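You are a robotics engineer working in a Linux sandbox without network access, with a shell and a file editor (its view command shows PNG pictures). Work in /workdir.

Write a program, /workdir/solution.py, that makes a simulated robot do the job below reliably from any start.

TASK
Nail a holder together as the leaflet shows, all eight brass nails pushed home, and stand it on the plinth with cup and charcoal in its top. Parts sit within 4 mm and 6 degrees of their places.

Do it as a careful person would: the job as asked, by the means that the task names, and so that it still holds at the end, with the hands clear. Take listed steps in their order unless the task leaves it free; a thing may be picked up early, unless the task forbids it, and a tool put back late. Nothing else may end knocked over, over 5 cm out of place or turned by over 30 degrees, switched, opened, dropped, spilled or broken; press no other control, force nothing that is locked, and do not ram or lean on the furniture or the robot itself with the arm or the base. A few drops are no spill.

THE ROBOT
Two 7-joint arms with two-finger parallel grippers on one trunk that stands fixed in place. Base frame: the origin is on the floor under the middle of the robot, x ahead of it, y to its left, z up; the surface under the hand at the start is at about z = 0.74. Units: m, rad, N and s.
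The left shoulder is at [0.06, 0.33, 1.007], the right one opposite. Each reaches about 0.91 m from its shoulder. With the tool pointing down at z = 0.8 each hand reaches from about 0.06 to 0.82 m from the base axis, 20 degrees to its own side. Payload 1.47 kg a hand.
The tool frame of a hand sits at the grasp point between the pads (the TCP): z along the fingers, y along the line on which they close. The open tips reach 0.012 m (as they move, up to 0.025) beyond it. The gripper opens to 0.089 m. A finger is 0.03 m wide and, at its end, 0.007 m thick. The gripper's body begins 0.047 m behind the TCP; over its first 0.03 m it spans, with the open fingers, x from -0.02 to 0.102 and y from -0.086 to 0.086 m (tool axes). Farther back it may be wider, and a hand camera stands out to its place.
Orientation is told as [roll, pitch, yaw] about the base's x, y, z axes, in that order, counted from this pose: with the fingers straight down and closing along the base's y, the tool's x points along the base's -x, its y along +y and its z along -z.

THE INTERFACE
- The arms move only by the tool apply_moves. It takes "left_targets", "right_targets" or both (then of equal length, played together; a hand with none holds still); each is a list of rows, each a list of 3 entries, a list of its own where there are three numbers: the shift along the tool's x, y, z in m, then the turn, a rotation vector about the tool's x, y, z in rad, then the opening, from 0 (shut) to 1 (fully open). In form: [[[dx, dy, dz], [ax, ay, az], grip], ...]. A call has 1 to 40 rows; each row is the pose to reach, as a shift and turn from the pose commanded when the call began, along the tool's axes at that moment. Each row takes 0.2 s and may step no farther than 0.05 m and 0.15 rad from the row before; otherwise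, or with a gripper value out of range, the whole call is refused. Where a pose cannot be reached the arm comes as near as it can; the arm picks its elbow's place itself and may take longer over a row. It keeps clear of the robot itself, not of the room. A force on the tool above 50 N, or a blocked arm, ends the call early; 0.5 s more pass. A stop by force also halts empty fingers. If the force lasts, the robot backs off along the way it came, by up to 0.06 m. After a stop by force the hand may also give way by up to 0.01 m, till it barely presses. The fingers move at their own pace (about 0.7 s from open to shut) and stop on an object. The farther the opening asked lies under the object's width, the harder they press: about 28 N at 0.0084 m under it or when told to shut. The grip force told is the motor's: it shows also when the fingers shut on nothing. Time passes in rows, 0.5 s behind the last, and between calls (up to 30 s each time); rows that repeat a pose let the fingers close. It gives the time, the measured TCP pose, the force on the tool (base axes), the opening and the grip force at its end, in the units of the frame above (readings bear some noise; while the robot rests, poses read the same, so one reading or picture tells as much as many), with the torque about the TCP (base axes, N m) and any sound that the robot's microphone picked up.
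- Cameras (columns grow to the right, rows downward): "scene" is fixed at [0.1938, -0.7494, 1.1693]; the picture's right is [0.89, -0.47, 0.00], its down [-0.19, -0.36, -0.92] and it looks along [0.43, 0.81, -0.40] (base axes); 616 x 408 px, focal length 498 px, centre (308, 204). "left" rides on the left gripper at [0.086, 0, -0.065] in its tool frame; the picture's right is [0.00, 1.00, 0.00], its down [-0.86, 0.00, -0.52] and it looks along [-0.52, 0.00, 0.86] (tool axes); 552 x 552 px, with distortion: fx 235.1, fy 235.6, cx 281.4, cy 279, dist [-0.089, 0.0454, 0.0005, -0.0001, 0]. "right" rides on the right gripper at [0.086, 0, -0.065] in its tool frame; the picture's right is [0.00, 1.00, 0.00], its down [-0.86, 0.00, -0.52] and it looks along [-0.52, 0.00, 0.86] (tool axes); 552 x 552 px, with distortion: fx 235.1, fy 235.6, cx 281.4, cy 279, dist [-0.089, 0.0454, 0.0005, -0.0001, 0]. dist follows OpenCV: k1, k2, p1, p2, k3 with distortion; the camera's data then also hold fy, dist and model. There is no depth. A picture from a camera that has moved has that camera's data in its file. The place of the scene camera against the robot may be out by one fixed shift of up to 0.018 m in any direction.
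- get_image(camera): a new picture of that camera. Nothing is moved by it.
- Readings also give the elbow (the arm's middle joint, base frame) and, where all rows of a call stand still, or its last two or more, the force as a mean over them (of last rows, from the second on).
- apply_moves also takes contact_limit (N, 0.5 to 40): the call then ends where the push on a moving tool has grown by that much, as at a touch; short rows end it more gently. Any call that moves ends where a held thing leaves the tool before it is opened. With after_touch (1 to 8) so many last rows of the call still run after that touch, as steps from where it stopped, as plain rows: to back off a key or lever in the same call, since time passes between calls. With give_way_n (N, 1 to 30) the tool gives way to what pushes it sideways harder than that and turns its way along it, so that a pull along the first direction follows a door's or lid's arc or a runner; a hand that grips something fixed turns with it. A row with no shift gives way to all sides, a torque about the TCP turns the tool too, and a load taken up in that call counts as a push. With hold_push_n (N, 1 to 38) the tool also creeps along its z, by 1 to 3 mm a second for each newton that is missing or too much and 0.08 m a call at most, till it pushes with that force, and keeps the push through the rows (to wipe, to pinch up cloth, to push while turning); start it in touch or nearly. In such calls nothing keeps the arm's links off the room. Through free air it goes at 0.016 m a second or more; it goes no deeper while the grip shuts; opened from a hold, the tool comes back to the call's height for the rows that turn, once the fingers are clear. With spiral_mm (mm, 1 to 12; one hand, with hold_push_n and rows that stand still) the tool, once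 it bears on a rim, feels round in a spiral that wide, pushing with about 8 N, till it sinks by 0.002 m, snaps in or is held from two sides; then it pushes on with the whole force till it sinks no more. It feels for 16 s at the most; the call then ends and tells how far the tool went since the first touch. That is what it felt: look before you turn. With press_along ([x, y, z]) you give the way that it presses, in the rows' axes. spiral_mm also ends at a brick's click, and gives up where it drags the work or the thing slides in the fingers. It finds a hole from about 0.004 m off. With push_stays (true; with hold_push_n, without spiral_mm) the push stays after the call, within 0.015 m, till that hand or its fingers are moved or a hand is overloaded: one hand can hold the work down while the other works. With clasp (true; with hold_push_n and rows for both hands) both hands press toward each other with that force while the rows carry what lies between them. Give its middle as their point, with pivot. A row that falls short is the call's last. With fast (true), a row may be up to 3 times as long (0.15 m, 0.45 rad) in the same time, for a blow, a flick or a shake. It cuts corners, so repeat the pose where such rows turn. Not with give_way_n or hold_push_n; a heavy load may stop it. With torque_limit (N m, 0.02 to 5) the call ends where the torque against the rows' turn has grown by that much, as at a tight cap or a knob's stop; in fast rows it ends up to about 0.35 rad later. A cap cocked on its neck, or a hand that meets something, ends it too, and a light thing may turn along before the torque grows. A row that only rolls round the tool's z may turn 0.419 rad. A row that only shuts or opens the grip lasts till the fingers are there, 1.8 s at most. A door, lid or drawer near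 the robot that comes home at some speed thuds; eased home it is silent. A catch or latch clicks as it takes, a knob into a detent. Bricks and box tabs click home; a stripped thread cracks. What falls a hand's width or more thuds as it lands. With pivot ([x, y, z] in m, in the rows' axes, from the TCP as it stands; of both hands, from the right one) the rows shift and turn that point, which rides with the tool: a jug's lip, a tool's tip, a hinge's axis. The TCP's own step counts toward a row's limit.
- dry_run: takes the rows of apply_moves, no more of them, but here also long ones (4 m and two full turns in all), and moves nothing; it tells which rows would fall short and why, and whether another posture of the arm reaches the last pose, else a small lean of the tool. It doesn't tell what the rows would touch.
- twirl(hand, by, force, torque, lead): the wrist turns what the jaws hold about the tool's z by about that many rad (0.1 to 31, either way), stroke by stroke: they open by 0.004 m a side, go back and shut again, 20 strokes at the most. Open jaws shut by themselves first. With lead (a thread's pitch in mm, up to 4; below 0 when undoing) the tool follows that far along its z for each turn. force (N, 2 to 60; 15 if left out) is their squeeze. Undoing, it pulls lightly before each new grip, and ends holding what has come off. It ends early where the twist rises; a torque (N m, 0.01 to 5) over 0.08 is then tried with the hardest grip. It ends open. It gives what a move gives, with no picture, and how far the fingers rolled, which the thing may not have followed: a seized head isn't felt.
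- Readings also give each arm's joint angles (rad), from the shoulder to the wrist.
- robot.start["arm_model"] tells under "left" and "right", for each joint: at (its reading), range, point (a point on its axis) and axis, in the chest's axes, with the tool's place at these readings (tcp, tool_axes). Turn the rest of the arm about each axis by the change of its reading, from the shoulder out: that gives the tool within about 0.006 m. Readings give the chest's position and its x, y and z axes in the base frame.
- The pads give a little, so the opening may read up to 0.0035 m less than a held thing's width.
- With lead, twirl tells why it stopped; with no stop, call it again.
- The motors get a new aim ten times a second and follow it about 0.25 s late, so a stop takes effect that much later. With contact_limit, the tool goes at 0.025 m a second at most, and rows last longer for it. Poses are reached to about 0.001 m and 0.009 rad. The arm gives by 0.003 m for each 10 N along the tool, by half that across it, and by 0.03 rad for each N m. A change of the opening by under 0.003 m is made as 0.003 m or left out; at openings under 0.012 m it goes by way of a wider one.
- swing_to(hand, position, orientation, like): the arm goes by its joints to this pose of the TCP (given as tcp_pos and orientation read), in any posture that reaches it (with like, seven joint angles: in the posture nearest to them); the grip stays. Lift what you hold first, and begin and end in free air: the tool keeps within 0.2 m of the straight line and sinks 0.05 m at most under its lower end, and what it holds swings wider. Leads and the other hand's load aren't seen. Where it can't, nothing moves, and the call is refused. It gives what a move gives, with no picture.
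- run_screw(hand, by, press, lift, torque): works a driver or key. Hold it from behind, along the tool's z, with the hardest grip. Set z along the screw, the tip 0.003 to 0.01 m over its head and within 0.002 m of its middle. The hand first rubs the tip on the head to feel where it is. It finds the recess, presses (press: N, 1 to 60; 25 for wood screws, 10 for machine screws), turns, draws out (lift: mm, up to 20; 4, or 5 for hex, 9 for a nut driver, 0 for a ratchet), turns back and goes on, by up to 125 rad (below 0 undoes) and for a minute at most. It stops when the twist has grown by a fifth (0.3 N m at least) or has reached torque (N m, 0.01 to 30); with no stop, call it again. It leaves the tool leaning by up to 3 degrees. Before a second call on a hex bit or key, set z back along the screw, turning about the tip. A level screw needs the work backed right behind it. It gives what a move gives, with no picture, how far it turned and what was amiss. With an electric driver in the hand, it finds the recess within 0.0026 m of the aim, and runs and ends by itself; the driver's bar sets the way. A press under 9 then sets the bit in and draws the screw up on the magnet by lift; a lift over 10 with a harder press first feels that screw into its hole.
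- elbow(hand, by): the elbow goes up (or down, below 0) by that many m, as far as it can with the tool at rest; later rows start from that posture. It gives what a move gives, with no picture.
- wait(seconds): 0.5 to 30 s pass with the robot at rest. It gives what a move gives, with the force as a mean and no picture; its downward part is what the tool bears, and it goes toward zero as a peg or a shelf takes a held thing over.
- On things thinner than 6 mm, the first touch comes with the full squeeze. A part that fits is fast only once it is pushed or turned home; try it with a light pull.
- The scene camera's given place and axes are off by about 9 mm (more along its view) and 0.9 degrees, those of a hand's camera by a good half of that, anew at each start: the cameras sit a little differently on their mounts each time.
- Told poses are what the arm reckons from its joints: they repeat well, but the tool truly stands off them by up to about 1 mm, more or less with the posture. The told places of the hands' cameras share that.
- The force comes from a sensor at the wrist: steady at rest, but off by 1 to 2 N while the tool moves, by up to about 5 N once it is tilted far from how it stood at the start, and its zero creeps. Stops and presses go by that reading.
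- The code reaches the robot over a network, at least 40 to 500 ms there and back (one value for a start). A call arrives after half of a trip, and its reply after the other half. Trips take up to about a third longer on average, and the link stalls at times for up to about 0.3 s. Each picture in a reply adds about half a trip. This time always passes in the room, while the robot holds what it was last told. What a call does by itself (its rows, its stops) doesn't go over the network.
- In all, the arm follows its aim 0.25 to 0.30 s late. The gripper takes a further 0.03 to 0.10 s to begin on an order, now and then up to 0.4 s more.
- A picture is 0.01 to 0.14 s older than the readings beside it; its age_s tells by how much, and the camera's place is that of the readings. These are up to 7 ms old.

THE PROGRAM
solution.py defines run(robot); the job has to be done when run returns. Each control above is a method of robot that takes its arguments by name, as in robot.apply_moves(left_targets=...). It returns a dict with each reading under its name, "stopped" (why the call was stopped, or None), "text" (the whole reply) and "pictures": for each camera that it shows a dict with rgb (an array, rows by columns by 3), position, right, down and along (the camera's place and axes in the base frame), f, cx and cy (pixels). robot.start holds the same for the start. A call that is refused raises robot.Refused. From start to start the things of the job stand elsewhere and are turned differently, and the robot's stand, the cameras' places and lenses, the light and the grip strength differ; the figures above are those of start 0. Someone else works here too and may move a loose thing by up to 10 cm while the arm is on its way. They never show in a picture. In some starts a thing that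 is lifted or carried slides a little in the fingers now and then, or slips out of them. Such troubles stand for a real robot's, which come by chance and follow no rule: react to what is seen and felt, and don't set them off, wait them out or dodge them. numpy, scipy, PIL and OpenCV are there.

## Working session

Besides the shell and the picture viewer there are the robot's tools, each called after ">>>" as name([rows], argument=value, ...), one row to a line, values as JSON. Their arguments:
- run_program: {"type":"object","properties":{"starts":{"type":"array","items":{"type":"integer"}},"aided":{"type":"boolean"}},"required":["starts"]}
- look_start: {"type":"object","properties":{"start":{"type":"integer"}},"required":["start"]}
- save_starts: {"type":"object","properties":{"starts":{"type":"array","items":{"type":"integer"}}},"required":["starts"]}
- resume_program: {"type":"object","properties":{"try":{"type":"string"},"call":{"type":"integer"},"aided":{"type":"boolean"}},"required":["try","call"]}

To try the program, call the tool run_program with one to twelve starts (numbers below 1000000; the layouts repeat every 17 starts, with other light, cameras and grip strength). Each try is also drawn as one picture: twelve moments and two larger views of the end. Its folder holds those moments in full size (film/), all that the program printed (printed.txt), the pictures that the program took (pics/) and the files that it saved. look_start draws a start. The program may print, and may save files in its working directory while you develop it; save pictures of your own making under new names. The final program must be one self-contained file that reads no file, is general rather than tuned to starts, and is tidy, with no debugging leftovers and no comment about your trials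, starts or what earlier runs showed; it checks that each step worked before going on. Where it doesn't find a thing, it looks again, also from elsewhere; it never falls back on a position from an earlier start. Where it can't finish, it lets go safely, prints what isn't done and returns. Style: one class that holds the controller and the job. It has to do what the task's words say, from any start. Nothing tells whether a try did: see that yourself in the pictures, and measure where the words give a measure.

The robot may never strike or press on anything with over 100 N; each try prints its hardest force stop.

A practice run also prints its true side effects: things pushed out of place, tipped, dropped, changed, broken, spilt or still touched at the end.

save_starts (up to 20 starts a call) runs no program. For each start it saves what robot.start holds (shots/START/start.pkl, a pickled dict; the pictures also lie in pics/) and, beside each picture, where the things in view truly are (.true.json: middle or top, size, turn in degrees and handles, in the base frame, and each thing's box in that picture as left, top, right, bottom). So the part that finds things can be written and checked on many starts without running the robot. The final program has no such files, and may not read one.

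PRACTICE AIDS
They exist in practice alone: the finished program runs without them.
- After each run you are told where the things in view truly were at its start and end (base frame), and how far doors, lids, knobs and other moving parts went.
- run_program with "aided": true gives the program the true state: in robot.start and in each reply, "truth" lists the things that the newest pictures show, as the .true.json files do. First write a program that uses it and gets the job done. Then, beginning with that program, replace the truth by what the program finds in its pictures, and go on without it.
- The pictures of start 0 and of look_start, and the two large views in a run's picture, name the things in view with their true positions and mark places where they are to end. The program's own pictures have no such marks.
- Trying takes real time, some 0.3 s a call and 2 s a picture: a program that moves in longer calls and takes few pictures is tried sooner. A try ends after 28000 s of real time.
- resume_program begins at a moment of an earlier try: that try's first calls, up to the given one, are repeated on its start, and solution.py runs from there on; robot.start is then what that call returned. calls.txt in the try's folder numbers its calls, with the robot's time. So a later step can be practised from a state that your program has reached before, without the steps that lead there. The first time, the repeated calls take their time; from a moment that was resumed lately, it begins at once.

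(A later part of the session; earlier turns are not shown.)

```bash
cd /workdir && cat src/i_carry.py src/e_ways.py
```

```text
    # Taking, passing and putting

    def refit(self, item, views, spread, frame=None):
        """Corrects a thing's pose from the views. Tells whether they show it there."""
        loads = [self.held(hand) for hand, load in self.load.items() if load and load.name != item.name]
        around = solids_of(self.others(item.name, "table") + loads)
        if item.shape is NAIL:
            balls = carry(item.pose, NAIL_BALLS[:, :3])
            screens = [planes for planes in around if item.name in self.things and gap_to(balls - (0, 0, 6 * MM), [planes]).min() > 0]
            patches = [patch_of(view, balls, 11 * MM, grown(screens, MM)) for view in views]
            steps = np.vstack([np.zeros(6), self.chance.normal(0, 0.35, (400, 6)) * spread])
            pose, agreement = fit_nail(patches, [nudged(item.pose, step, frame) for step in steps], spread, frame)
        else:
            fits = []
            for step in np.vstack([np.zeros(6), self.chance.normal(0, 0.6, (int(20 + 40 * max(spread)), 6)) * spread]):
                fits.append(fit_pose(views, item.shape, nudged(item.pose, step, frame), spread, around, (12, 8, 5, 3, 2, 1.5), frame))
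                pose, agreement, _ = max(fits, key=lambda fit: fit[1])
                if agreement > 0.9 - 0.02 * len(fits) and sum(close(fit[0], pose, MM, DEG) for fit in fits) > 2:
                    break
        self.log("refit", item.name, agreement, pose, "by", (pose[:3, 3] - item.pose[:3, 3]) @ (np.eye(4) if frame is None else frame)[:3, :3] / MM, rotvec(pose @ inverse(item.pose)) @ (np.eye(4) if frame is None else frame)[:3, :3] / DEG, item.shape is NAIL or len(fits))  #dev
        shown = agreement > (max(0.56 - 0.02 * self.variety, 0.45) if item.name in self.things else 0.45)
        if shown:
            item.pose = pose
        return shown

    def confirm(self, item, views, spread):
        if not self.refit(item, views, spread):
            item.lost = True
            raise Trouble(f"the {item.name} isn't where it was")

    def held(self, hand):
        load = self.load[hand]
        return thing(load.name, load.shape, self.measured(hand) @ load.pose)

    def measure_load(self, hand, views, spread=None, frame=shift(z=0.02)):
        """Corrects how a load sits in a hand, by shifts along and turns about the axes of a frame on the tool."""
        item, tool = self.held(hand), self.measured(hand)
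        if not self.refit(item, views, spread or (PINCHED if self.width(hand) < 0.02 else SPANNED), tool @ frame):
            raise Trouble(f"the {item.name} isn't to be seen in the {hand} hand")
        self.load[hand].pose = inverse(tool) @ item.pose

    def inspect(self, hand):
        """Has the other hand look at a load from the side, which shows how it sits even if it has turned far in the fingers."""
        partner, load, middle, across = OTHER[hand], self.load[hand], self.held(hand).pose[:3, 3], self.aim[hand][:3, 1]
        along = unit(across * np.sign(across @ (middle - self.arm[partner].point[0])) - (0, 0, 0.7))
        views = [self.picture(hand)]
        self.set_fingers(partner, WIDE_OPEN)
        with contextlib.suppress(NoWay):
            views.append(self.look(partner, middle, 0.22, np.arctan2(along[1], along[0]), along))
        self.measure_load(hand, views, TURNED)
        load.grip = SimpleNamespace(**{**vars(load.grip), "tool": inverse(load.pose)})

    def reach(self, hand, tool, force=5, slack=2.5 * MM):
        """Feels its way to a pose, and goes back if it meets something before."""
        start = self.aim[hand]
        if not self.move(hand, tool, slack + 3 * MM, contact_limit=force) and not close(self.aim[hand], tool, slack, 0.05):
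            self.move(hand, start)
            raise Trouble(f"the {hand} hand met something")

    def grasp(self, hand, item, grip):
        width = self.set_fingers(hand, grip.width - grip.play - 8 * MM)
        if abs(width - grip.width) > grip.play:
            self.set_fingers(hand, grip.opening)
            raise Trouble(f"the {hand} hand missed the {item.name}")
        pose = inverse(self.measured(hand)) @ item.pose @ grip.tool
        load = self.load[hand] = thing(item.name, item.shape, shift(pose[0, 3], 0, pose[2, 3]) @ inverse(grip.tool))
        load.width, load.grip = width, grip

    def let_go(self, hand):
        load, self.load[hand] = self.load[hand], None
        self.set_fingers(hand, load.grip.release)

    def hover(self, hand, tool, least, opening=None):
        """Takes a hand close to a pose, with a straight way left. Gives the shift from that pose."""
        self.make_way(OTHER[hand], tool)
        pose = self.clear_of(hand, tool, 10 * MM, least, opening)
        self.travel(hand, pose, tool)
        return pose @ inverse(tool)

    def take(self, item, way):
        """Picks a thing up. Till that has worked, it counts as lost."""
        hand, grip = way.hand, way.grip
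        item.pose = way.pose
        self.set_fingers(hand, WIDE_OPEN)
        offset = self.hover(hand, item.pose @ grip.tool, 0.04, grip.opening)
        self.confirm(item, [self.picture(hand)], LYING)
        tool = item.pose @ grip.tool
        if access(tool[None], grip.opening, self.others(item.name, "table"))[0] < -MM:
            raise Trouble(f"the {item.name} lies otherwise than it seemed")
        self.opening[hand], item.lost = grip.opening, True
        self.move(hand, offset @ tool)
        if clearance([tool], grip.opening, self.others(item.name) if item.shape is NAIL else [self.things["table"]])[0] < 2.5 * MM:
            self.reach(hand, shift(z=-3.5 * MM) @ tool, 3, 6 * MM)
        else:
            self.reach(hand, tool)
        self.grasp(hand, item, grip)
        del self.things[item.name]
        self.move(hand, self.clear_of(hand, tool, 10 * MM, 0.04), contact_limit=15)

    def hand_over(self, giver, grip):
        taker, load, spread, frame = OTHER[giver], self.load[giver], LOOSE, shift(z=0.02)
        if load.shape is NAIL:
            tilt = 0.6 if load.width > HEAD_RADIUS else 0
            spread, frame = [0.01, 0.01, 0.01, tilt, tilt, 0], load.pose
        else:
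            self.measure_load(giver, [self.picture(giver)])
        near = grip.tool @ shift(z=-0.02 - 0.45 * load.size)
        far = near @ shift(x=-0.075, z=-0.03)
        pose = self.meeting(giver, grip, far)
        self.set_fingers(taker, grip.opening)
        self.make_way(taker, pose)
        self.travel(giver, pose, pose @ shift(z=-0.07))
        item = self.held(giver)
        self.travel(taker, item.pose @ far, item.pose @ grip.tool)
        views = [self.picture(taker)]
        self.move(taker, item.pose @ near)
        self.measure_load(giver, views + [self.picture(taker)], spread, frame)
        item = self.held(giver)
        self.move(taker, item.pose @ near)
        self.reach(taker, item.pose @ grip.tool, 4, 3 * MM)
        self.grasp(taker, item, grip)
        self.let_go(giver)
        self.move(giver, pose @ shift(z=-0.07))

    def fetch(self, item, targets):
        """Gets a thing into a hand so that it can be brought to one of the (cost, pose) targets. Gives the hand and that pose."""
        for load in self.load.values():
            if load and load is not item:
                self.find_again(self.set_aside(load))
        for _ in range(6):
            chain = self.choose(item, targets)
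            if chain:
                self.log("fetch", item.name, *[f"{way.hand} {way.cost:.1f} g{([g is way.grip for g in item.kind.all_grips] + [True]).index(True)}" for way in chain])  #dev
                if not self.load[chain[0].hand]:
                    self.take(item, chain[0])
                for giver, taker in zip(chain, chain[1:]):
                    if giver.hand != taker.hand:
                        self.hand_over(giver.hand, taker.grip)
                return chain[-1].hand, self.best_target(chain[-1].hand, targets)
            if not self.ways(item, targets, item.kind.grips, True):
                break
            item = self.set_aside(item)
            item = self.find_again(item) if item.lost else item
        raise Trouble(f"there is no way to hold the {item.name}")

    def set_aside(self, item):
        """Lays a thing on a free part of the table that is easy to reach. If it can't be gripped, it is pushed."""
        pick = self.cheapest([(way.cost, way) for way in self.picks(item, item.kind.all_grips)])
        if not pick:
            return self.push(item)
        self.log("aside", item.name, pick.hand, pick.cost, ([g is pick.grip for g in item.kind.all_grips] + [True]).index(True))  #dev
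        if not self.load[pick.hand]:
            self.take(item, pick)
        load, targets = self.load[pick.hand], []
        for extra, pose in ((0, self.held(pick.hand).pose), (3, DOWN @ load.pose)):
            foot, tips = (-(points @ pose[2, :3]).min() for points in (item.shape.corners, carry(load.grip.tool, hand_shape(load.width).corners)))
            targets += [(cost + extra + max(tips - foot, 0) / MM, shift(*spot) @ turn(z=yaw * DEG) @ placed(pose, (0, 0, max(foot, tips) + 0.5 * MM)))
                        for cost, spot in self.open_spots(item, 5) for yaw in range(0, 360, 45)]
        tool = self.best_target(pick.hand, targets) @ inverse(load.pose)
        self.hover(pick.hand, tool, 0.03)
        item = self.set_down(pick.hand, tool, 25 * MM)
        item.lost = True
        return item

    def push(self, item):
        """Pushes a thing toward the open with the shut finger tips."""
        hand, tool, way = self.best_push(item)
        self.set_fingers(hand, WIDE_OPEN)
        offset = self.hover(hand, shift(*item.pose[:3, 3]) @ tool, 0.04, MM)
        self.confirm(item, [self.picture(hand)], LYING)
        tool, item.lost = shift(*item.pose[:3, 3]) @ tool, True
        self.opening[hand] = 0
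        self.move(hand, offset @ tool)
        self.reach(hand, shift(z=-3 * MM) @ tool, 3, 6 * MM)
        self.move(hand, shift(z=MM) @ placed(tool, self.measured(hand)[:3, 3]))
        self.move(hand, shift(*way) @ self.aim[hand], 1, 2 * MM, contact_limit=8)
        self.move(hand, self.clear_of(hand, self.aim[hand], AIR, 0.05), contact_limit=15)
        return item

    def set_down(self, hand, tool, slack, bears=True):
        """Lowers a load to a pose or till it bears on something near it, and lets it go there."""
        load, start, width = self.load[hand], self.aim[hand], self.width(hand)
        self.move(hand, shift(z=-(slack + 4 * MM) * bears) @ tool, 2 * slack + 6 * MM, contact_limit=10 if load.size > 0.07 else 4)
        if not close(self.measured(hand), tool, slack + MM, 0.1) or abs(self.width(hand) - width) > slack / 5:
            self.move(hand, start)
            raise Trouble(f"the {load.name} doesn't come to rest where it should")
        self.move(hand, shift(z=self.measured(hand)[2, 3] - self.aim[hand][2, 3]) @ self.aim[hand])
        item = self.note(load.name, load.shape, self.held(hand).pose)
        self.let_go(hand)
        self.move(hand, self.clear_of(hand, self.aim[hand], AIR, 0.05), contact_limit=10)
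        if self.room(hand, [self.aim[hand]], WIDE_OPEN)[0] > 5 * MM:
            self.set_fingers(hand, WIDE_OPEN)
        return item

    def base_in(self, views, base, insist=False):
        """Where the views show a thing that something is put on. The jig stays, so it only tells how the arm is off."""
        if base.kind:
            (self.confirm if insist else self.refit)(base, views, LYING)
            return base.pose
        around = solids_of(self.others(base.name, "table") + [self.held(hand) for hand in OTHER if self.load[hand]])
        pose, agreement, _ = fit_pose(views, base.shape, base.pose, SLIGHT, around, (10, 7, 5, 3, 2, 1.5))
        self.log("base", agreement, inverse(base.pose) @ pose)  #dev
        return pose if agreement > 0.45 else base.pose

    def place(self, name, base, *places):
        """Brings a thing to any of its places on a base, unless it is there."""
        base, item = self.things[base], self.things.get(name)
        if item and any(sits(item, base.pose @ place, 5 * MM) for place in places):
            return
        hand, target = self.fetch(item or self.load[LEFT] or self.load[RIGHT], [(0, base.pose @ place) for place in places])
        load, place = self.load[hand], inverse(base.pose) @ target
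        offset = self.hover(hand, load.grip.rise @ target @ inverse(load.pose), 0.02)
        views, before = [self.picture(hand)], load.pose
        self.measure_load(hand, views)
        if load.width < 0.02 and not close(load.pose, before, 2 * MM, 2 * DEG):
            self.inspect(hand)
            self.make_way(OTHER[hand], target @ inverse(load.pose))
        seen = self.base_in(views, base, self.variety % 2 == 0)
        tool = load.grip.rise @ seen @ place @ inverse(load.pose)
        if access(tool[None], load.width, self.others())[0] < -3 * MM:
            raise Trouble(f"the {name} has turned so that the hand has no room")
        self.move(hand, shift(z=-5 * MM) @ offset @ tool)
        item = self.set_down(hand, tool, 3.5 * MM, not load.grip.rise[2, 3])
        views = [self.picture(hand)]
        seen = self.base_in(views, base)
        pose, agreement, _ = fit_pose(views, item.shape, seen @ place, SEATED, solids_of(self.others(name, "table")), (4, 3, 2, 1.5))
        self.log("sits", name, agreement, inverse(seen @ place) @ pose)  #dev
        item.pose = pose
        if agreement < 0.6:
            self.confirm(item, views, LOOSE)
        if not sits(item, seen @ place):
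            raise Trouble(f"the {name} doesn't sit in its place")


# Ways to hold the things. A grip has the tool's pose in the thing's frame, the width held with its play,
# the openings to come and to leave with, and how far above its place the fingers keep the thing.

def grips_at(frame, width, opening, leans=(0,), cost=0.0, strain=3.0, release=None, rise=0):
    """Grips whose finger tips go as deep as a frame's origin, along its z, and close along its y."""
    grips = []
    for lean, half_turn in itertools.product(np.array(leans) * DEG, (0, np.pi)):
        back = (11 * abs(np.sin(lean)) - 4 * (1 - np.cos(lean))) * MM
        tool = frame @ shift(z=-back) @ turn(y=lean) @ turn(z=half_turn) @ shift(z=-tip_reach(width * MM))
        grips.append(SimpleNamespace(tool=tool, width=width * MM, play=(0.6 + width / 16) * MM, rise=at_mm(z=rise),
                                     opening=min(opening * MM, WIDE_OPEN), release=min((release or opening) * MM, WIDE_OPEN),
                                     cost=cost + strain * abs(lean)))
    return grips


def both_ways(*angles):
    return [0] + [side * angle for angle in angles for side in (-1, 1)]


def edge_grips(place, depth):
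    """On the faces of a side panel, over its upper edge."""
    return [grip for x in (0, -20, -35) for grip in
            grips_at(place @ at_mm(x, 0, half_depth(x) - depth) @ DOWN, THICK, 24, both_ways(10, 20, 30), -x / 25)]


def face_panel_grips():
    return grips_at(at_mm(-24, 0, 1.2 - THICK / 2) @ DOWN, 2 * half_width(-9), 89, both_ways(5, 10), strain=12)


def body_grips(place):
    """Across the holder, from over a keyhole panel."""
    return grips_at(place @ at_mm(-26, 0, half_depth(-26) + THICK - 26) @ DOWN, 2 * half_width(-11), 89, both_ways(10, 20, 30))


def wall_grips():
    """On a wall of the holder, from its wide end."""
    walls = SIDE_PLACES + [side @ FACE_PLACE @ ON_EDGE for side in (np.eye(4), OVER)]
    return [grip for wall in walls for grip in grips_at(wall @ at_mm(40) @ turn(y=-90 * DEG), THICK, 22, both_ways(10, 20, 30))]


def cup_grips():
    return (grips_at(at_mm(z=33) @ DOWN, 71, 86, both_ways(8, 14, 20), 4, release=77, rise=9) +
            grips_at(at_mm(z=27) @ turn(z=90 * DEG) @ DOWN, 84, 89, both_ways(8, 16)))


def grips_round(spans, beyond):
    """From all sides on each (frame, width), closing along the frame's y, with the tips so many mm beyond its origin."""
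    return [grip for (frame, width), angle in itertools.product(spans, np.arange(16) * np.pi / 8)
            for grip in grips_at(frame @ turn(y=angle) @ at_mm(z=beyond), width, width + 13, cost=3 + 30 * abs(frame[0, 3]))]


def panel_grips(half, xs, place=np.eye(4)):
    """All round a panel that lies in the x-z plane of its place: on its faces, and across it at each x."""
    faces = [at_mm(x, 0, side * (half(x) - 10)) for x in (-50, -15, 15, 50) for side in (-1, 1)] + [at_mm(-55), at_mm(55)]
    return (grips_round([(place @ frame, THICK) for frame in faces], 8) +
            grips_round([(place @ at_mm(x) @ ON_EDGE, 2 * half(x + 12)) for x in xs], 2.6))


def tube_grips(depth):
    """All round the trough or the holder: across its width, and across its depth, which is so much more than a side panel's."""
    return grips_round([(at_mm(-26, 0, z), 2 * half_width(-13)) for z in (-18, 18)] +
                       [(at_mm(x, y, THICK - depth / 2) @ ON_EDGE, 2 * half_depth(x + 13) + depth) for x in (-25, 10) for y in (-32, 32)], 10)


def shank_grips():
    """On the shank of a nail that lies level, with the head standing out."""
    return [grip for roll in np.array(both_ways(5)) * DEG for grip in
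            grips_at(turn(z=roll) @ at_mm(3.7 - 11 * abs(roll), 0, 22.5) @ turn(y=90 * DEG), 2, 8, cost=8 * abs(roll))]


def head_grips():
    """On a nail's head from behind."""
    return [grip for lean in both_ways(8, 16, 24) for grip in
            grips_at(turn(z=90 * DEG) @ at_mm(z=4.5 + 11 * abs(np.sin(lean * DEG))), 9, 16, [lean], strain=6)]


def point_grips():
    """On a nail's shank from its point, with the leading corner of the fingers."""
    return [grip for lean in np.array(both_ways(20, 40)) * DEG for grip in
            grips_at(at_mm(z=12) @ DOWN @ turn(y=lean) @ at_mm(9 * np.sign(lean), 0, 3 - 2 * abs(lean)), 2, 14, cost=1)]


def rim_grips():
    """From above on the head of a lying nail, best with the leading corner of the fingers, which may close in any direction."""
    spots = [(lean, 11.5, lean / 20) for lean in (0, 6, 12, 20, 30)] + [(0, 13.5, 2), (-2.5, 13, 3), (-4, 8, 4), (0, 6, 1), (-5, 0, 3), (5, 0, 3)]
    grips = []
    for skew, (lean, aside, cost) in itertools.product(np.arange(-180, 180, 10) * DEG, spots):
        slant = abs(np.sin(skew))
        aside = min(aside, 13.5 - 7 * slant)
        point = np.sin(skew) * min(20, (17.5 - aside) / max(np.cos(skew), 0.1))
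        low, high = min(point, -4.7), max(point, 4.7)
        frame = turn(z=-90 * DEG) @ turn(x=skew) @ turn(y=(90 + lean) * DEG) @ at_mm(aside, (low + high) / 2, 3.2)
        for grip in grips_at(frame, 9, high - low + 6, cost=2 + cost + 4 * slant + 8 * slant ** 4):
            grip.width, grip.play = np.array((9.5, 2.5) if slant < 0.6 else (13, 10)) * MM
            grips.append(grip)
    return grips


def kind_of(shape, rest=np.eye(4), period=360, flips=False, grips=(), more=(), first=(), between=()):
    """A kind of thing: how it rests, after how many degrees it looks the same, and whether it does so when turned over.

    It has its usual grips and more for when these won't do. Others only serve to pick it up or to pass it on.
    """
    twins = [turn(z=yaw * DEG) @ side for yaw in range(0, 180, period) for side in (np.eye(4), OVER)[:1 + flips]]
    return SimpleNamespace(shape=shape, rest=rest, yaws=np.arange(0, period, 4) * DEG, twins=twins, grips=grips,
                           last=[*grips, *more], between=between, all_grips=[*grips, *more, *between, *first])


KINDS = {
    "leaflet": kind_of(LEAFLET),
    "nail block": kind_of(NAIL_BLOCK, period=180),
    "plinth": kind_of(PLINTH, period=180),
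    "cup": kind_of(CUP, period=180, grips=cup_grips(), more=grips_round([(at_mm(z=26), 70), (at_mm(z=14) @ turn(z=90 * DEG), 53)], 7)),
    "charcoal": kind_of(CHARCOAL, CHARCOAL_REST, 20, True, grips_at(DOWN, 33, 44, both_ways(8, 14, 19), release=36, rise=13),
                        grips_round([(np.eye(4), 33), (at_mm(10) @ ON_EDGE, 16)], 3)),
    "side panel": kind_of(SIDE_PANEL, SIDE_REST, 360, True, edge_grips(np.eye(4), 19), panel_grips(half_depth, (-45, 0, 45))),
    "keyhole panel": kind_of(FACE_PANEL, FACE_REST, 360, True, face_panel_grips(), panel_grips(half_width, (-55, -18), ON_EDGE)),
    "nail": kind_of(NAIL, period=90, grips=head_grips() + shank_grips(), first=rim_grips(), between=point_grips()),
    "fallen nail": kind_of(NAIL, period=15, grips=head_grips(), first=rim_grips(), between=point_grips()),
    "trough": kind_of(TROUGH, grips=body_grips(np.eye(4)) + [g for place in SIDE_PLACES for g in edge_grips(place @ OVER, 25)],
                      more=tube_grips(THICK)),
    "holder": kind_of(HOLDER, grips=body_grips(np.eye(4)) + body_grips(OVER) + wall_grips(), more=tube_grips(2 * THICK)),
}

# How far a fit may move a pose along and about the base axes, or for a held thing the tool's axes.
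LYING = [0.01, 0.01, 0.001, 0.002, 0.002, 0.1]
LOOSE = [0.01, 0.01, 0.01, 0.1, 0.1, 0.1]
PINCHED = [0.01, 0.001, 0.01, 0.005, 0.15, 0.02]
SPANNED = [0.01, 0.002, 0.01, 0.005, 0.15, 0.1]
TURNED = [0.01, 0.003, 0.01, 0.02, 0.8, 0.05]
SLIGHT = [0.003, 0.003, 0.003, 0.003, 0.003, 0.006]
SEATED = [0.002, 0.002, 0.002, 0.02, 0.02, 0.02]

# The first looks over the table: hand, place from the jig's middle, distance and yaw.
SURVEY = [(RIGHT, -0.1, -0.33, 0.25, 0), (RIGHT, 0.11, -0.36, 0.25, 180), (RIGHT, 0, -0.3, 0.25, 90),
          (LEFT, -0.1, 0.02, 0.26, 0), (LEFT, 0, 0, 0.25, 90), (LEFT, -0.04, 0.04, 0.25, 180), (LEFT, 0, 0.05, 0.25, 270),
          (LEFT, -0.04, 0.3, 0.27, 270), (LEFT, -0.04, 0.33, 0.29, 180),
          (RIGHT, -0.04, -0.15, 0.25, 90), (RIGHT, -0.11, -0.08, 0.25, 180), (RIGHT, -0.11, -0.12, 0.25, 290)]
```

```bash
cd /workdir && cat src/c_parts.py && cat dev/hooks.py && cat dev/x_all.py && cat dev/build.py
```

```text
# The things, in mm. Panels, holder and bays have x toward the wide end, y across the holder and z up as they lie in the jig.

THICK = 7.5
FLARE, RISE = 0.083, 0.062
HOLE_X = 50


def half_width(x):
    return 41.6 + FLARE * x


def half_depth(x):
    return 28.2 + RISE * x


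def slab(outline, low, high, fillings):
    top, bottom = ring([(x, y, high) for x, y in outline], 1), ring([(x, y, low) for x, y in outline], -1)
    faces = np.stack([top.faces[:, 0], np.roll(top.faces[:, 0], 1, 0)], 1)
    sharp = np.flatnonzero(dot(faces[:, 0], faces[:, 1]) < 0.9)
    uprights = SimpleNamespace(corners=np.vstack([top.corners, bottom.corners]), edges=np.c_[sharp, sharp + len(outline)],
                               faces=faces[sharp], solids=[])
    return union(top, bottom, uprights, *[filling(convex([(x, y, z) for x, y in part for z in (low, high)])) for part in fillings])


def panel_shape(end, half, horn, notch, narrow, wide):
    side = [(notch - end, -narrow), (-end, horn - half(-end)), (-end, -half(-end)),
            (end, -half(end)), (end, horn - half(end)), (end - notch, -wide)]
    middle = [(x, s * half(x)) for x in (notch - end, end - notch) for s in (-1, 1)]
    return slab(side + [(x, -y) for x, y in side[::-1]], -THICK / 2, THICK / 2,
                [middle, side[1:5], [(x, -y) for x, y in side[1:5]]])


def jig_shape():
    def wall(x):
        return half_width(x) + 0.7

    parts = [ring([(-106, -149.4, 12), (88, -149.4, 12), (88, 149.4, 12), (-106, 149.4, 12)], 1),
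             filling(box((-106, 88), (-149.4, 149.4), (0, 12)))]
    for y0, floor in ((75, 33.7), (-75, 21.4)):
        parts.append(convex([(x, y0 + s * (wall(x) + 10), z) for x in (-88, 88) for s in (-1, 1) for z in (12, floor - RISE * x)]))
        for s, (e, inner) in itertools.product((-1, 1), ((-1, 27.2), (1, 40.2))):
            def profile(x, thickness):
                low, top = floor - RISE * x, 97.4 + RISE * x
                return (0, low), (thickness, low), (thickness, top), (2.3, top), (0, top - 2.9)

            parts.append(convex([(x, y0 + s * (wall(x) + d), z) for x in (e * 63.6, e * 88) for d, z in profile(x, 10)]))
            parts.append(convex([(e * (80 + d), y0 + s * y, z) for y in (inner, wall(e * 80)) for d, z in profile(e * 84, 8)]))
    parts.append(convex([(x, 75 + s * (33.2 + FLARE * x - d), z - RISE * x) for x in (-48.9, 48.9) for s in (-1, 1)
                         for d, z in ((0, 33.7), (0, 59.9), (2.9, 64.8))]))
    for e in (-1, 1):
        parts.append(convex([(e * x, 75 + s * wall(e * x), 33.7 - RISE * e * 80 + z) for s in (-1, 1)
                             for x, z in ((77, 0), (82.1, 0), (82.1, 13.4), (80, 13.4), (77, 7.6))]))
    return union(*parts)


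def plinth_shape():
    half = [(46, -46), (46, -24.4), (39, -15.8), (39, 15.8), (46, 24.4), (46, 46)]
    base = slab(half + [(-x, -y) for x, y in half], 0, 17.5,
                [list(itertools.product(x, y)) for x, y in (((-39, 39), (-46, 46)), ((-46, 46), (24, 46)), ((-46, 46), (-46, -24)))])
    return union(base, convex([(a * (22 - d), b * (26 - d), z) for a in (-1, 1) for b in (-1, 1)
                               for d, z in ((0, 17.5), (0, 36.8), (2.7, 41.5))]))


def cup_shape():
    def rim(x, y, z):
        half = [(x, 4 - y), (x, y - 4), (x - 4, y), (4 - x, y)]
        return [(a, b, z) for a, b in half] + [(-a, -b, z) for a, b in half]

    top, foot = rim(28.2, 35.5, 40), rim(23.8, 30.4, 0)
    walls = [[(x * k, y * k, z) for x, y, z in (top[i], top[i - 1], foot[i], foot[i - 1]) for k in (0.975, 1)] for i in range(8)]
    return union(ring(top, 1), ring(foot, -1), ring(rim(23.2, 29.6, 0.8), 1),
                 *[filling(convex(wall)) for wall in walls + [foot + rim(23.8, 30.4, 0.8)]],
                 *[box((s * 28.2, s * 42), (-19, 19), (39.3, 40.1)) for s in (-1, 1)])


def circle(radius, count):
    return [(radius * np.cos(a), radius * np.sin(a)) for a in np.arange(count) * 2 * np.pi / count]


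def mouths(outline, *poses):
    """The edges of an opening at each pose in the upper face of a part, and likewise in its lower face."""
    edges = ring([(x, y, 0) for x, y in outline], 1)
    edges.faces[:, 0] = edges.faces[:, 1]
    return union(*[moved(edges, side @ pose) for pose in poses for side in (np.eye(4), OVER)])


KEYHOLE = [(-18.3, 0), (-13.5, 9), (-7, 13.6), (-3, 11), (7.5, 13.5), (15, 11.5), (21, 6.3), (23.4, 0)]
HOLES = np.array([(x, s * (half_width(x) - THICK / 2), THICK / 2) for x in (-HOLE_X, HOLE_X) for s in (-1, 1)]) * MM
FACE_PANEL = union(panel_shape(79, half_width, 6.4, 12.9, 15.5, 26.7), mouths(circle(1.4, 8), *[shift(*hole) for hole in HOLES]),
                   mouths(KEYHOLE + [(x, -y) for x, y in KEYHOLE[-2:0:-1]], at_mm(z=THICK / 2)))
SIDE_PANEL = union(moved(panel_shape(75.7, half_depth, 4.8, 10, 9.7, 17.5), ON_EDGE),
                   mouths(circle(1.4, 8), *[at_mm(x, 0, half_depth(x)) for x in (-HOLE_X, HOLE_X)]))
JIG, PLINTH, CUP = jig_shape(), plinth_shape(), cup_shape()
CHARCOAL = slab(circle(16.7, 16), -8, 8, [circle(16.7, 16)])
NAIL_BLOCK = box((-40, 40), (-75, 75), (0, 13))
SLOTTED_BLOCK = box((-50, 50), (-42, 42), (0, 28))
RACK = box((-43, 43), (-110, 110), (0, 19.5))
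STANDS = {"rack": (RACK, "keyhole panel"), "slotted block": (SLOTTED_BLOCK, "side panel")}
LEAFLET = union(convex([(x, y, z) for y in (-211, 211) for x, z in ((0, 1), (148, 265), (151, 264), (3, 0))]),
                filling(convex([(x, y, z) for y in (-200, 200) for x, z in ((3, 0), (149, 262), (153, 262), (195, 0))])))

# The table top round the jig, which is screwed to it, and what borders on it: the wall and the next bench.
TABLE_TOP = 0.74
TABLE = np.array([(-0.23, -0.52), (0.3, 0.46)])
HANDY = 0.42, -0.08
BORDERS = union(box((295, 400), (-900, 900), (0, 900)), box((-300, 300), (550, 900), (0, 60)), box((-300, 300), (720, 900), (0, 280)))

# Places: the panels in the holder, the holder in the bays and on the plinth, the cup in the holder, the charcoal in the cup.
SIDE_PLACES = [shift(y=s * (half_width(0) - THICK / 2) * MM) @ turn(z=s * np.arctan(FLARE)) for s in (-1, 1)]
FACE_PLACE = shift(z=(half_depth(0) + THICK / 2) * MM) @ turn(y=-np.arctan(RISE))
BAY_A, BAY_B = shift(0, 75 * MM, 62 * MM), shift(0, -75 * MM, 62 * MM)
ON_PLINTH = shift(z=96.5 * MM) @ turn(y=-90 * DEG)
CUP_PLACE = turn(y=90 * DEG) @ shift(z=(66 - 39.3) * MM)
CHARCOAL_PLACE = shift(z=12.5 * MM)
SIDES = union(*[moved(SIDE_PANEL, place) for place in SIDE_PLACES])
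TROUGH = joined(SIDES, moved(FACE_PANEL, FACE_PLACE))
HOLDER = joined(TROUGH, moved(FACE_PANEL, OVER @ FACE_PLACE))

# How the loose things rest, above the table top.
SIDE_REST = shift(z=40.3 * MM) @ turn(y=-np.arctan(RISE))
FACE_REST = shift(z=23.6 * MM)
CHARCOAL_REST = shift(z=8 * MM)

# The hands.
WIDE_OPEN = 0.0888
LIMB = convex([(x, y, z) for x, y in circle(55, 8) for z in (-35, 360)])
EYE = np.array([0.086, 0, -0.065])
SIGHT = unit(np.array([-0.3, 0, 1]))
AROUND = np.array([(x, y, 0) for x, y in circle(15 * MM, 6)])

# A nail as balls (x, y, z, radius), with its origin in the middle of the head and z toward the point.
NAIL_LENGTH, HEAD_RADIUS, HEAD_HALF = 20 * MM, 4.5 * MM, 2 * MM
NAIL_POINT = np.array([0, 0, NAIL_LENGTH])
NAIL_BALLS = np.array([(0, 0, z, min(1.05, 0.3 * (20 - z))) for z in np.linspace(2.5, 19, 18)] + [(0, 0, 0.2, 2.1)]
                      + [(x, y, 1.1, 1.5) for x, y in circle(3.15, 14)] + [(x, y, 0.3, 1.9) for x, y in circle(2.1, 7)]) * MM
NAIL = union(convex([(x, y, z) for x, y in circle(4.5, 12) for z in (-1.5, 2)]), box((-1, 1), (-1, 1), (2, 20)))
LYING_NAILS = [turn(z=yaw * DEG) @ turn(y=90 * DEG) @ at_mm(z=-along) for yaw in range(0, 360, 12) for along in (0, 3, 8)]
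SPIRAL = [np.sqrt(k) * MM * np.array([0.8 * np.cos(2.4 * k - 2.4), 0.5 * np.sin(2.4 * k - 2.4)]) for k in range(15)]
UPRIGHT_NAILS = [at_mm(x, y, -2.5) for x in (-4, 0, 4) for y in (-4, 0, 4)]


import warnings; warnings.simplefilter('ignore')
import pickle as _pk, time as _time, sys, traceback as _tb
np.set_printoptions(suppress=True, linewidth=250)
_LOG = open('log.txt', 'w'); _T0 = _time.time(); _N = [0]
def _fmt(a):
    if isinstance(a, np.ndarray):
        if a.shape == (4, 4): return '<%s %s>' % (_fmt((a[:3, 3] / MM).round(1)), _fmt((Rotation.from_matrix(a[:3, :3]).as_euler('xyz') / DEG).round(1)))
        return '[' + ' '.join('%g' % round(float(x), 4) for x in a.ravel()) + ']'
    if isinstance(a, (float, np.floating)): return '%g' % round(float(a), 4)
    return str(a)
def _log(self, *a):
    _LOG.write('#%d %.0fs ' % (getattr(self.robot, 'n', 0), self.readings['clock']) + ' '.join(_fmt(x) for x in a) + '\n'); _LOG.flush()
def _trace(self, tag, hand):
    r = self.readings; m = self.measured(hand)
    extra = [l for l in r['text'].splitlines() if not l.startswith(('left_', 'right_', 'clock', 'chest', 'left joints', 'right joints'))]
    self.log('  .', tag, hand[0], m @ DOWN, 'e', ((m[:3, 3] - self.aim[hand][:3, 3]) / MM).round(1), 'F', self.force(hand), 'w', round(self.width(hand) / MM, 1), r[hand + '_finger_force'], *(['q', self.joints(hand).round(1)] if tag == 'swing' else []), *[e.replace('the force on the tool changed by as much as was asked; the commanded pose now lies on the row\'s line, as far along as the tool got', 'CONTACT') for e in extra])
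def _keep(self, hand, picture, view):
    p = dict(picture); p.update(cam=hand, name=sys._getframe(2).f_code.co_name + '<' + sys._getframe(3).f_code.co_name, camera=view.camera, tool=view.tool, width=view.width, truth=self.robot.truth, call=self.robot.n, aim=dict(self.aim), widths={h: self.width(h) for h in OTHER},
             things={k: v.pose for k, v in self.things.items()}, load={h: (l.name, l.pose) if l else None for h, l in self.load.items()})
    _pk.dump(p, open('p%03d.pkl' % _N[0], 'wb')); view.n = _N[0]; self.log('  . pic', _N[0], hand[0], p['name']); _N[0] += 1
Job.log, Job.trace, Job.keep = _log, _trace, _keep
class _Spy:
    def __init__(s, robot): s.r = robot; s.start = robot.start; s.Refused = robot.Refused; s.n = 0; s.truth = None
    def __getattr__(s, name):
        def call(**k):
            out = getattr(s.r, name)(**k)
            s.n += 1
            if name == 'get_image': s.truth = out.get('truth')
            return out
        return call
import io as _io, base64 as _b64
def _named():
    d = {k: v for k, v in globals().items() if isinstance(v, SimpleNamespace) and k.isupper()}
    for k, v in KINDS.items():
        d['kind ' + k] = v
        for i, g in enumerate(v.all_grips): d['grip %s %d' % (k, i)] = g
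    return d
def _save(self, label):
    ids = {id(v): k for k, v in _named().items()}
    class P(_pk.Pickler):
        def persistent_id(s, o): return ids.get(id(o))
    with open('state%04d.pkl' % self.robot.n, 'wb') as f: P(f).dump({k: v for k, v in vars(self).items() if k != 'robot'})
    self.log('=== STATE', self.robot.n, label)
def _restore(self, text, n):
    names = _named()
    class U(_pk.Unpickler):
        def persistent_load(s, k): return names[k]
    vars(self).update(U(_io.BytesIO(_b64.b64decode(text))).load()); self.robot.n = n
Job.save = _save
def _job(robot):
    if '_STATE' not in globals(): return Job(_Spy(robot))
    self = Job.__new__(Job); self.robot = _Spy(robot); _restore(self, *_STATE); return self
def run(robot):
    self=_job(robot)
    try: self.work()
    except Exception: print(_tb.format_exc()[-700:])
    print('real',round(_time.time()-_T0),'cpu',round(_time.process_time()))
import glob,sys,base64
src=''.join(open(f).read() for f in sorted(glob.glob('/workdir/src/[a-z]_*.py')))
if len(sys.argv)>1 and sys.argv[1]=='final':
    src=''.join(l for l in src.splitlines(True) if not l.rstrip().endswith('#dev'))
else:
    src+=open('/workdir/dev/hooks.py').read()
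    for f in sys.argv[1:]:
        if f.endswith('.pkl'): src+='_STATE = (%r, %d)\n'%(base64.b64encode(open(f,'rb').read()).decode(),int(f[-8:-4]))
        else: src+=open(f).read()
open('/workdir/solution.py','w').write(src); compile(src,'solution.py','exec'); print('built',len(src.splitlines()))
import symtable,builtins
_src=open('/workdir/solution.py').read(); _top=symtable.symtable(_src,'s','exec'); _g={s.get_name() for s in _top.get_symbols() if s.is_assigned() or s.is_imported() or s.is_namespace()}; _used=set()
def _walk(t):
    for s in t.get_symbols():
        if s.is_global() and s.is_referenced():
            _used.add(s.get_name())
            if s.get_name() not in _g and not hasattr(builtins,s.get_name()) and s.get_name()!='_STATE': print('UNDEFINED',s.get_name(),'in',t.get_name())
    for c in t.get_children(): _walk(c)
_walk(_top); print('unused:',sorted(n for n in _g-_used if not n.startswith('_') and n!='run'))
import re as _re
_defs=set(_re.findall(r'^    def (\w+)',_src,_re.M))|set(_re.findall(r'self\.(\w+)(?:, self\.\w+)* (?:=|in range)',_src))|set(_re.findall(r', self\.(\w+) =',_src))|{'log','trace','keep','save','done'}
print('unknown attrs:',sorted(set(_re.findall(r'self\.(\w+)',_src))-_defs))
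```

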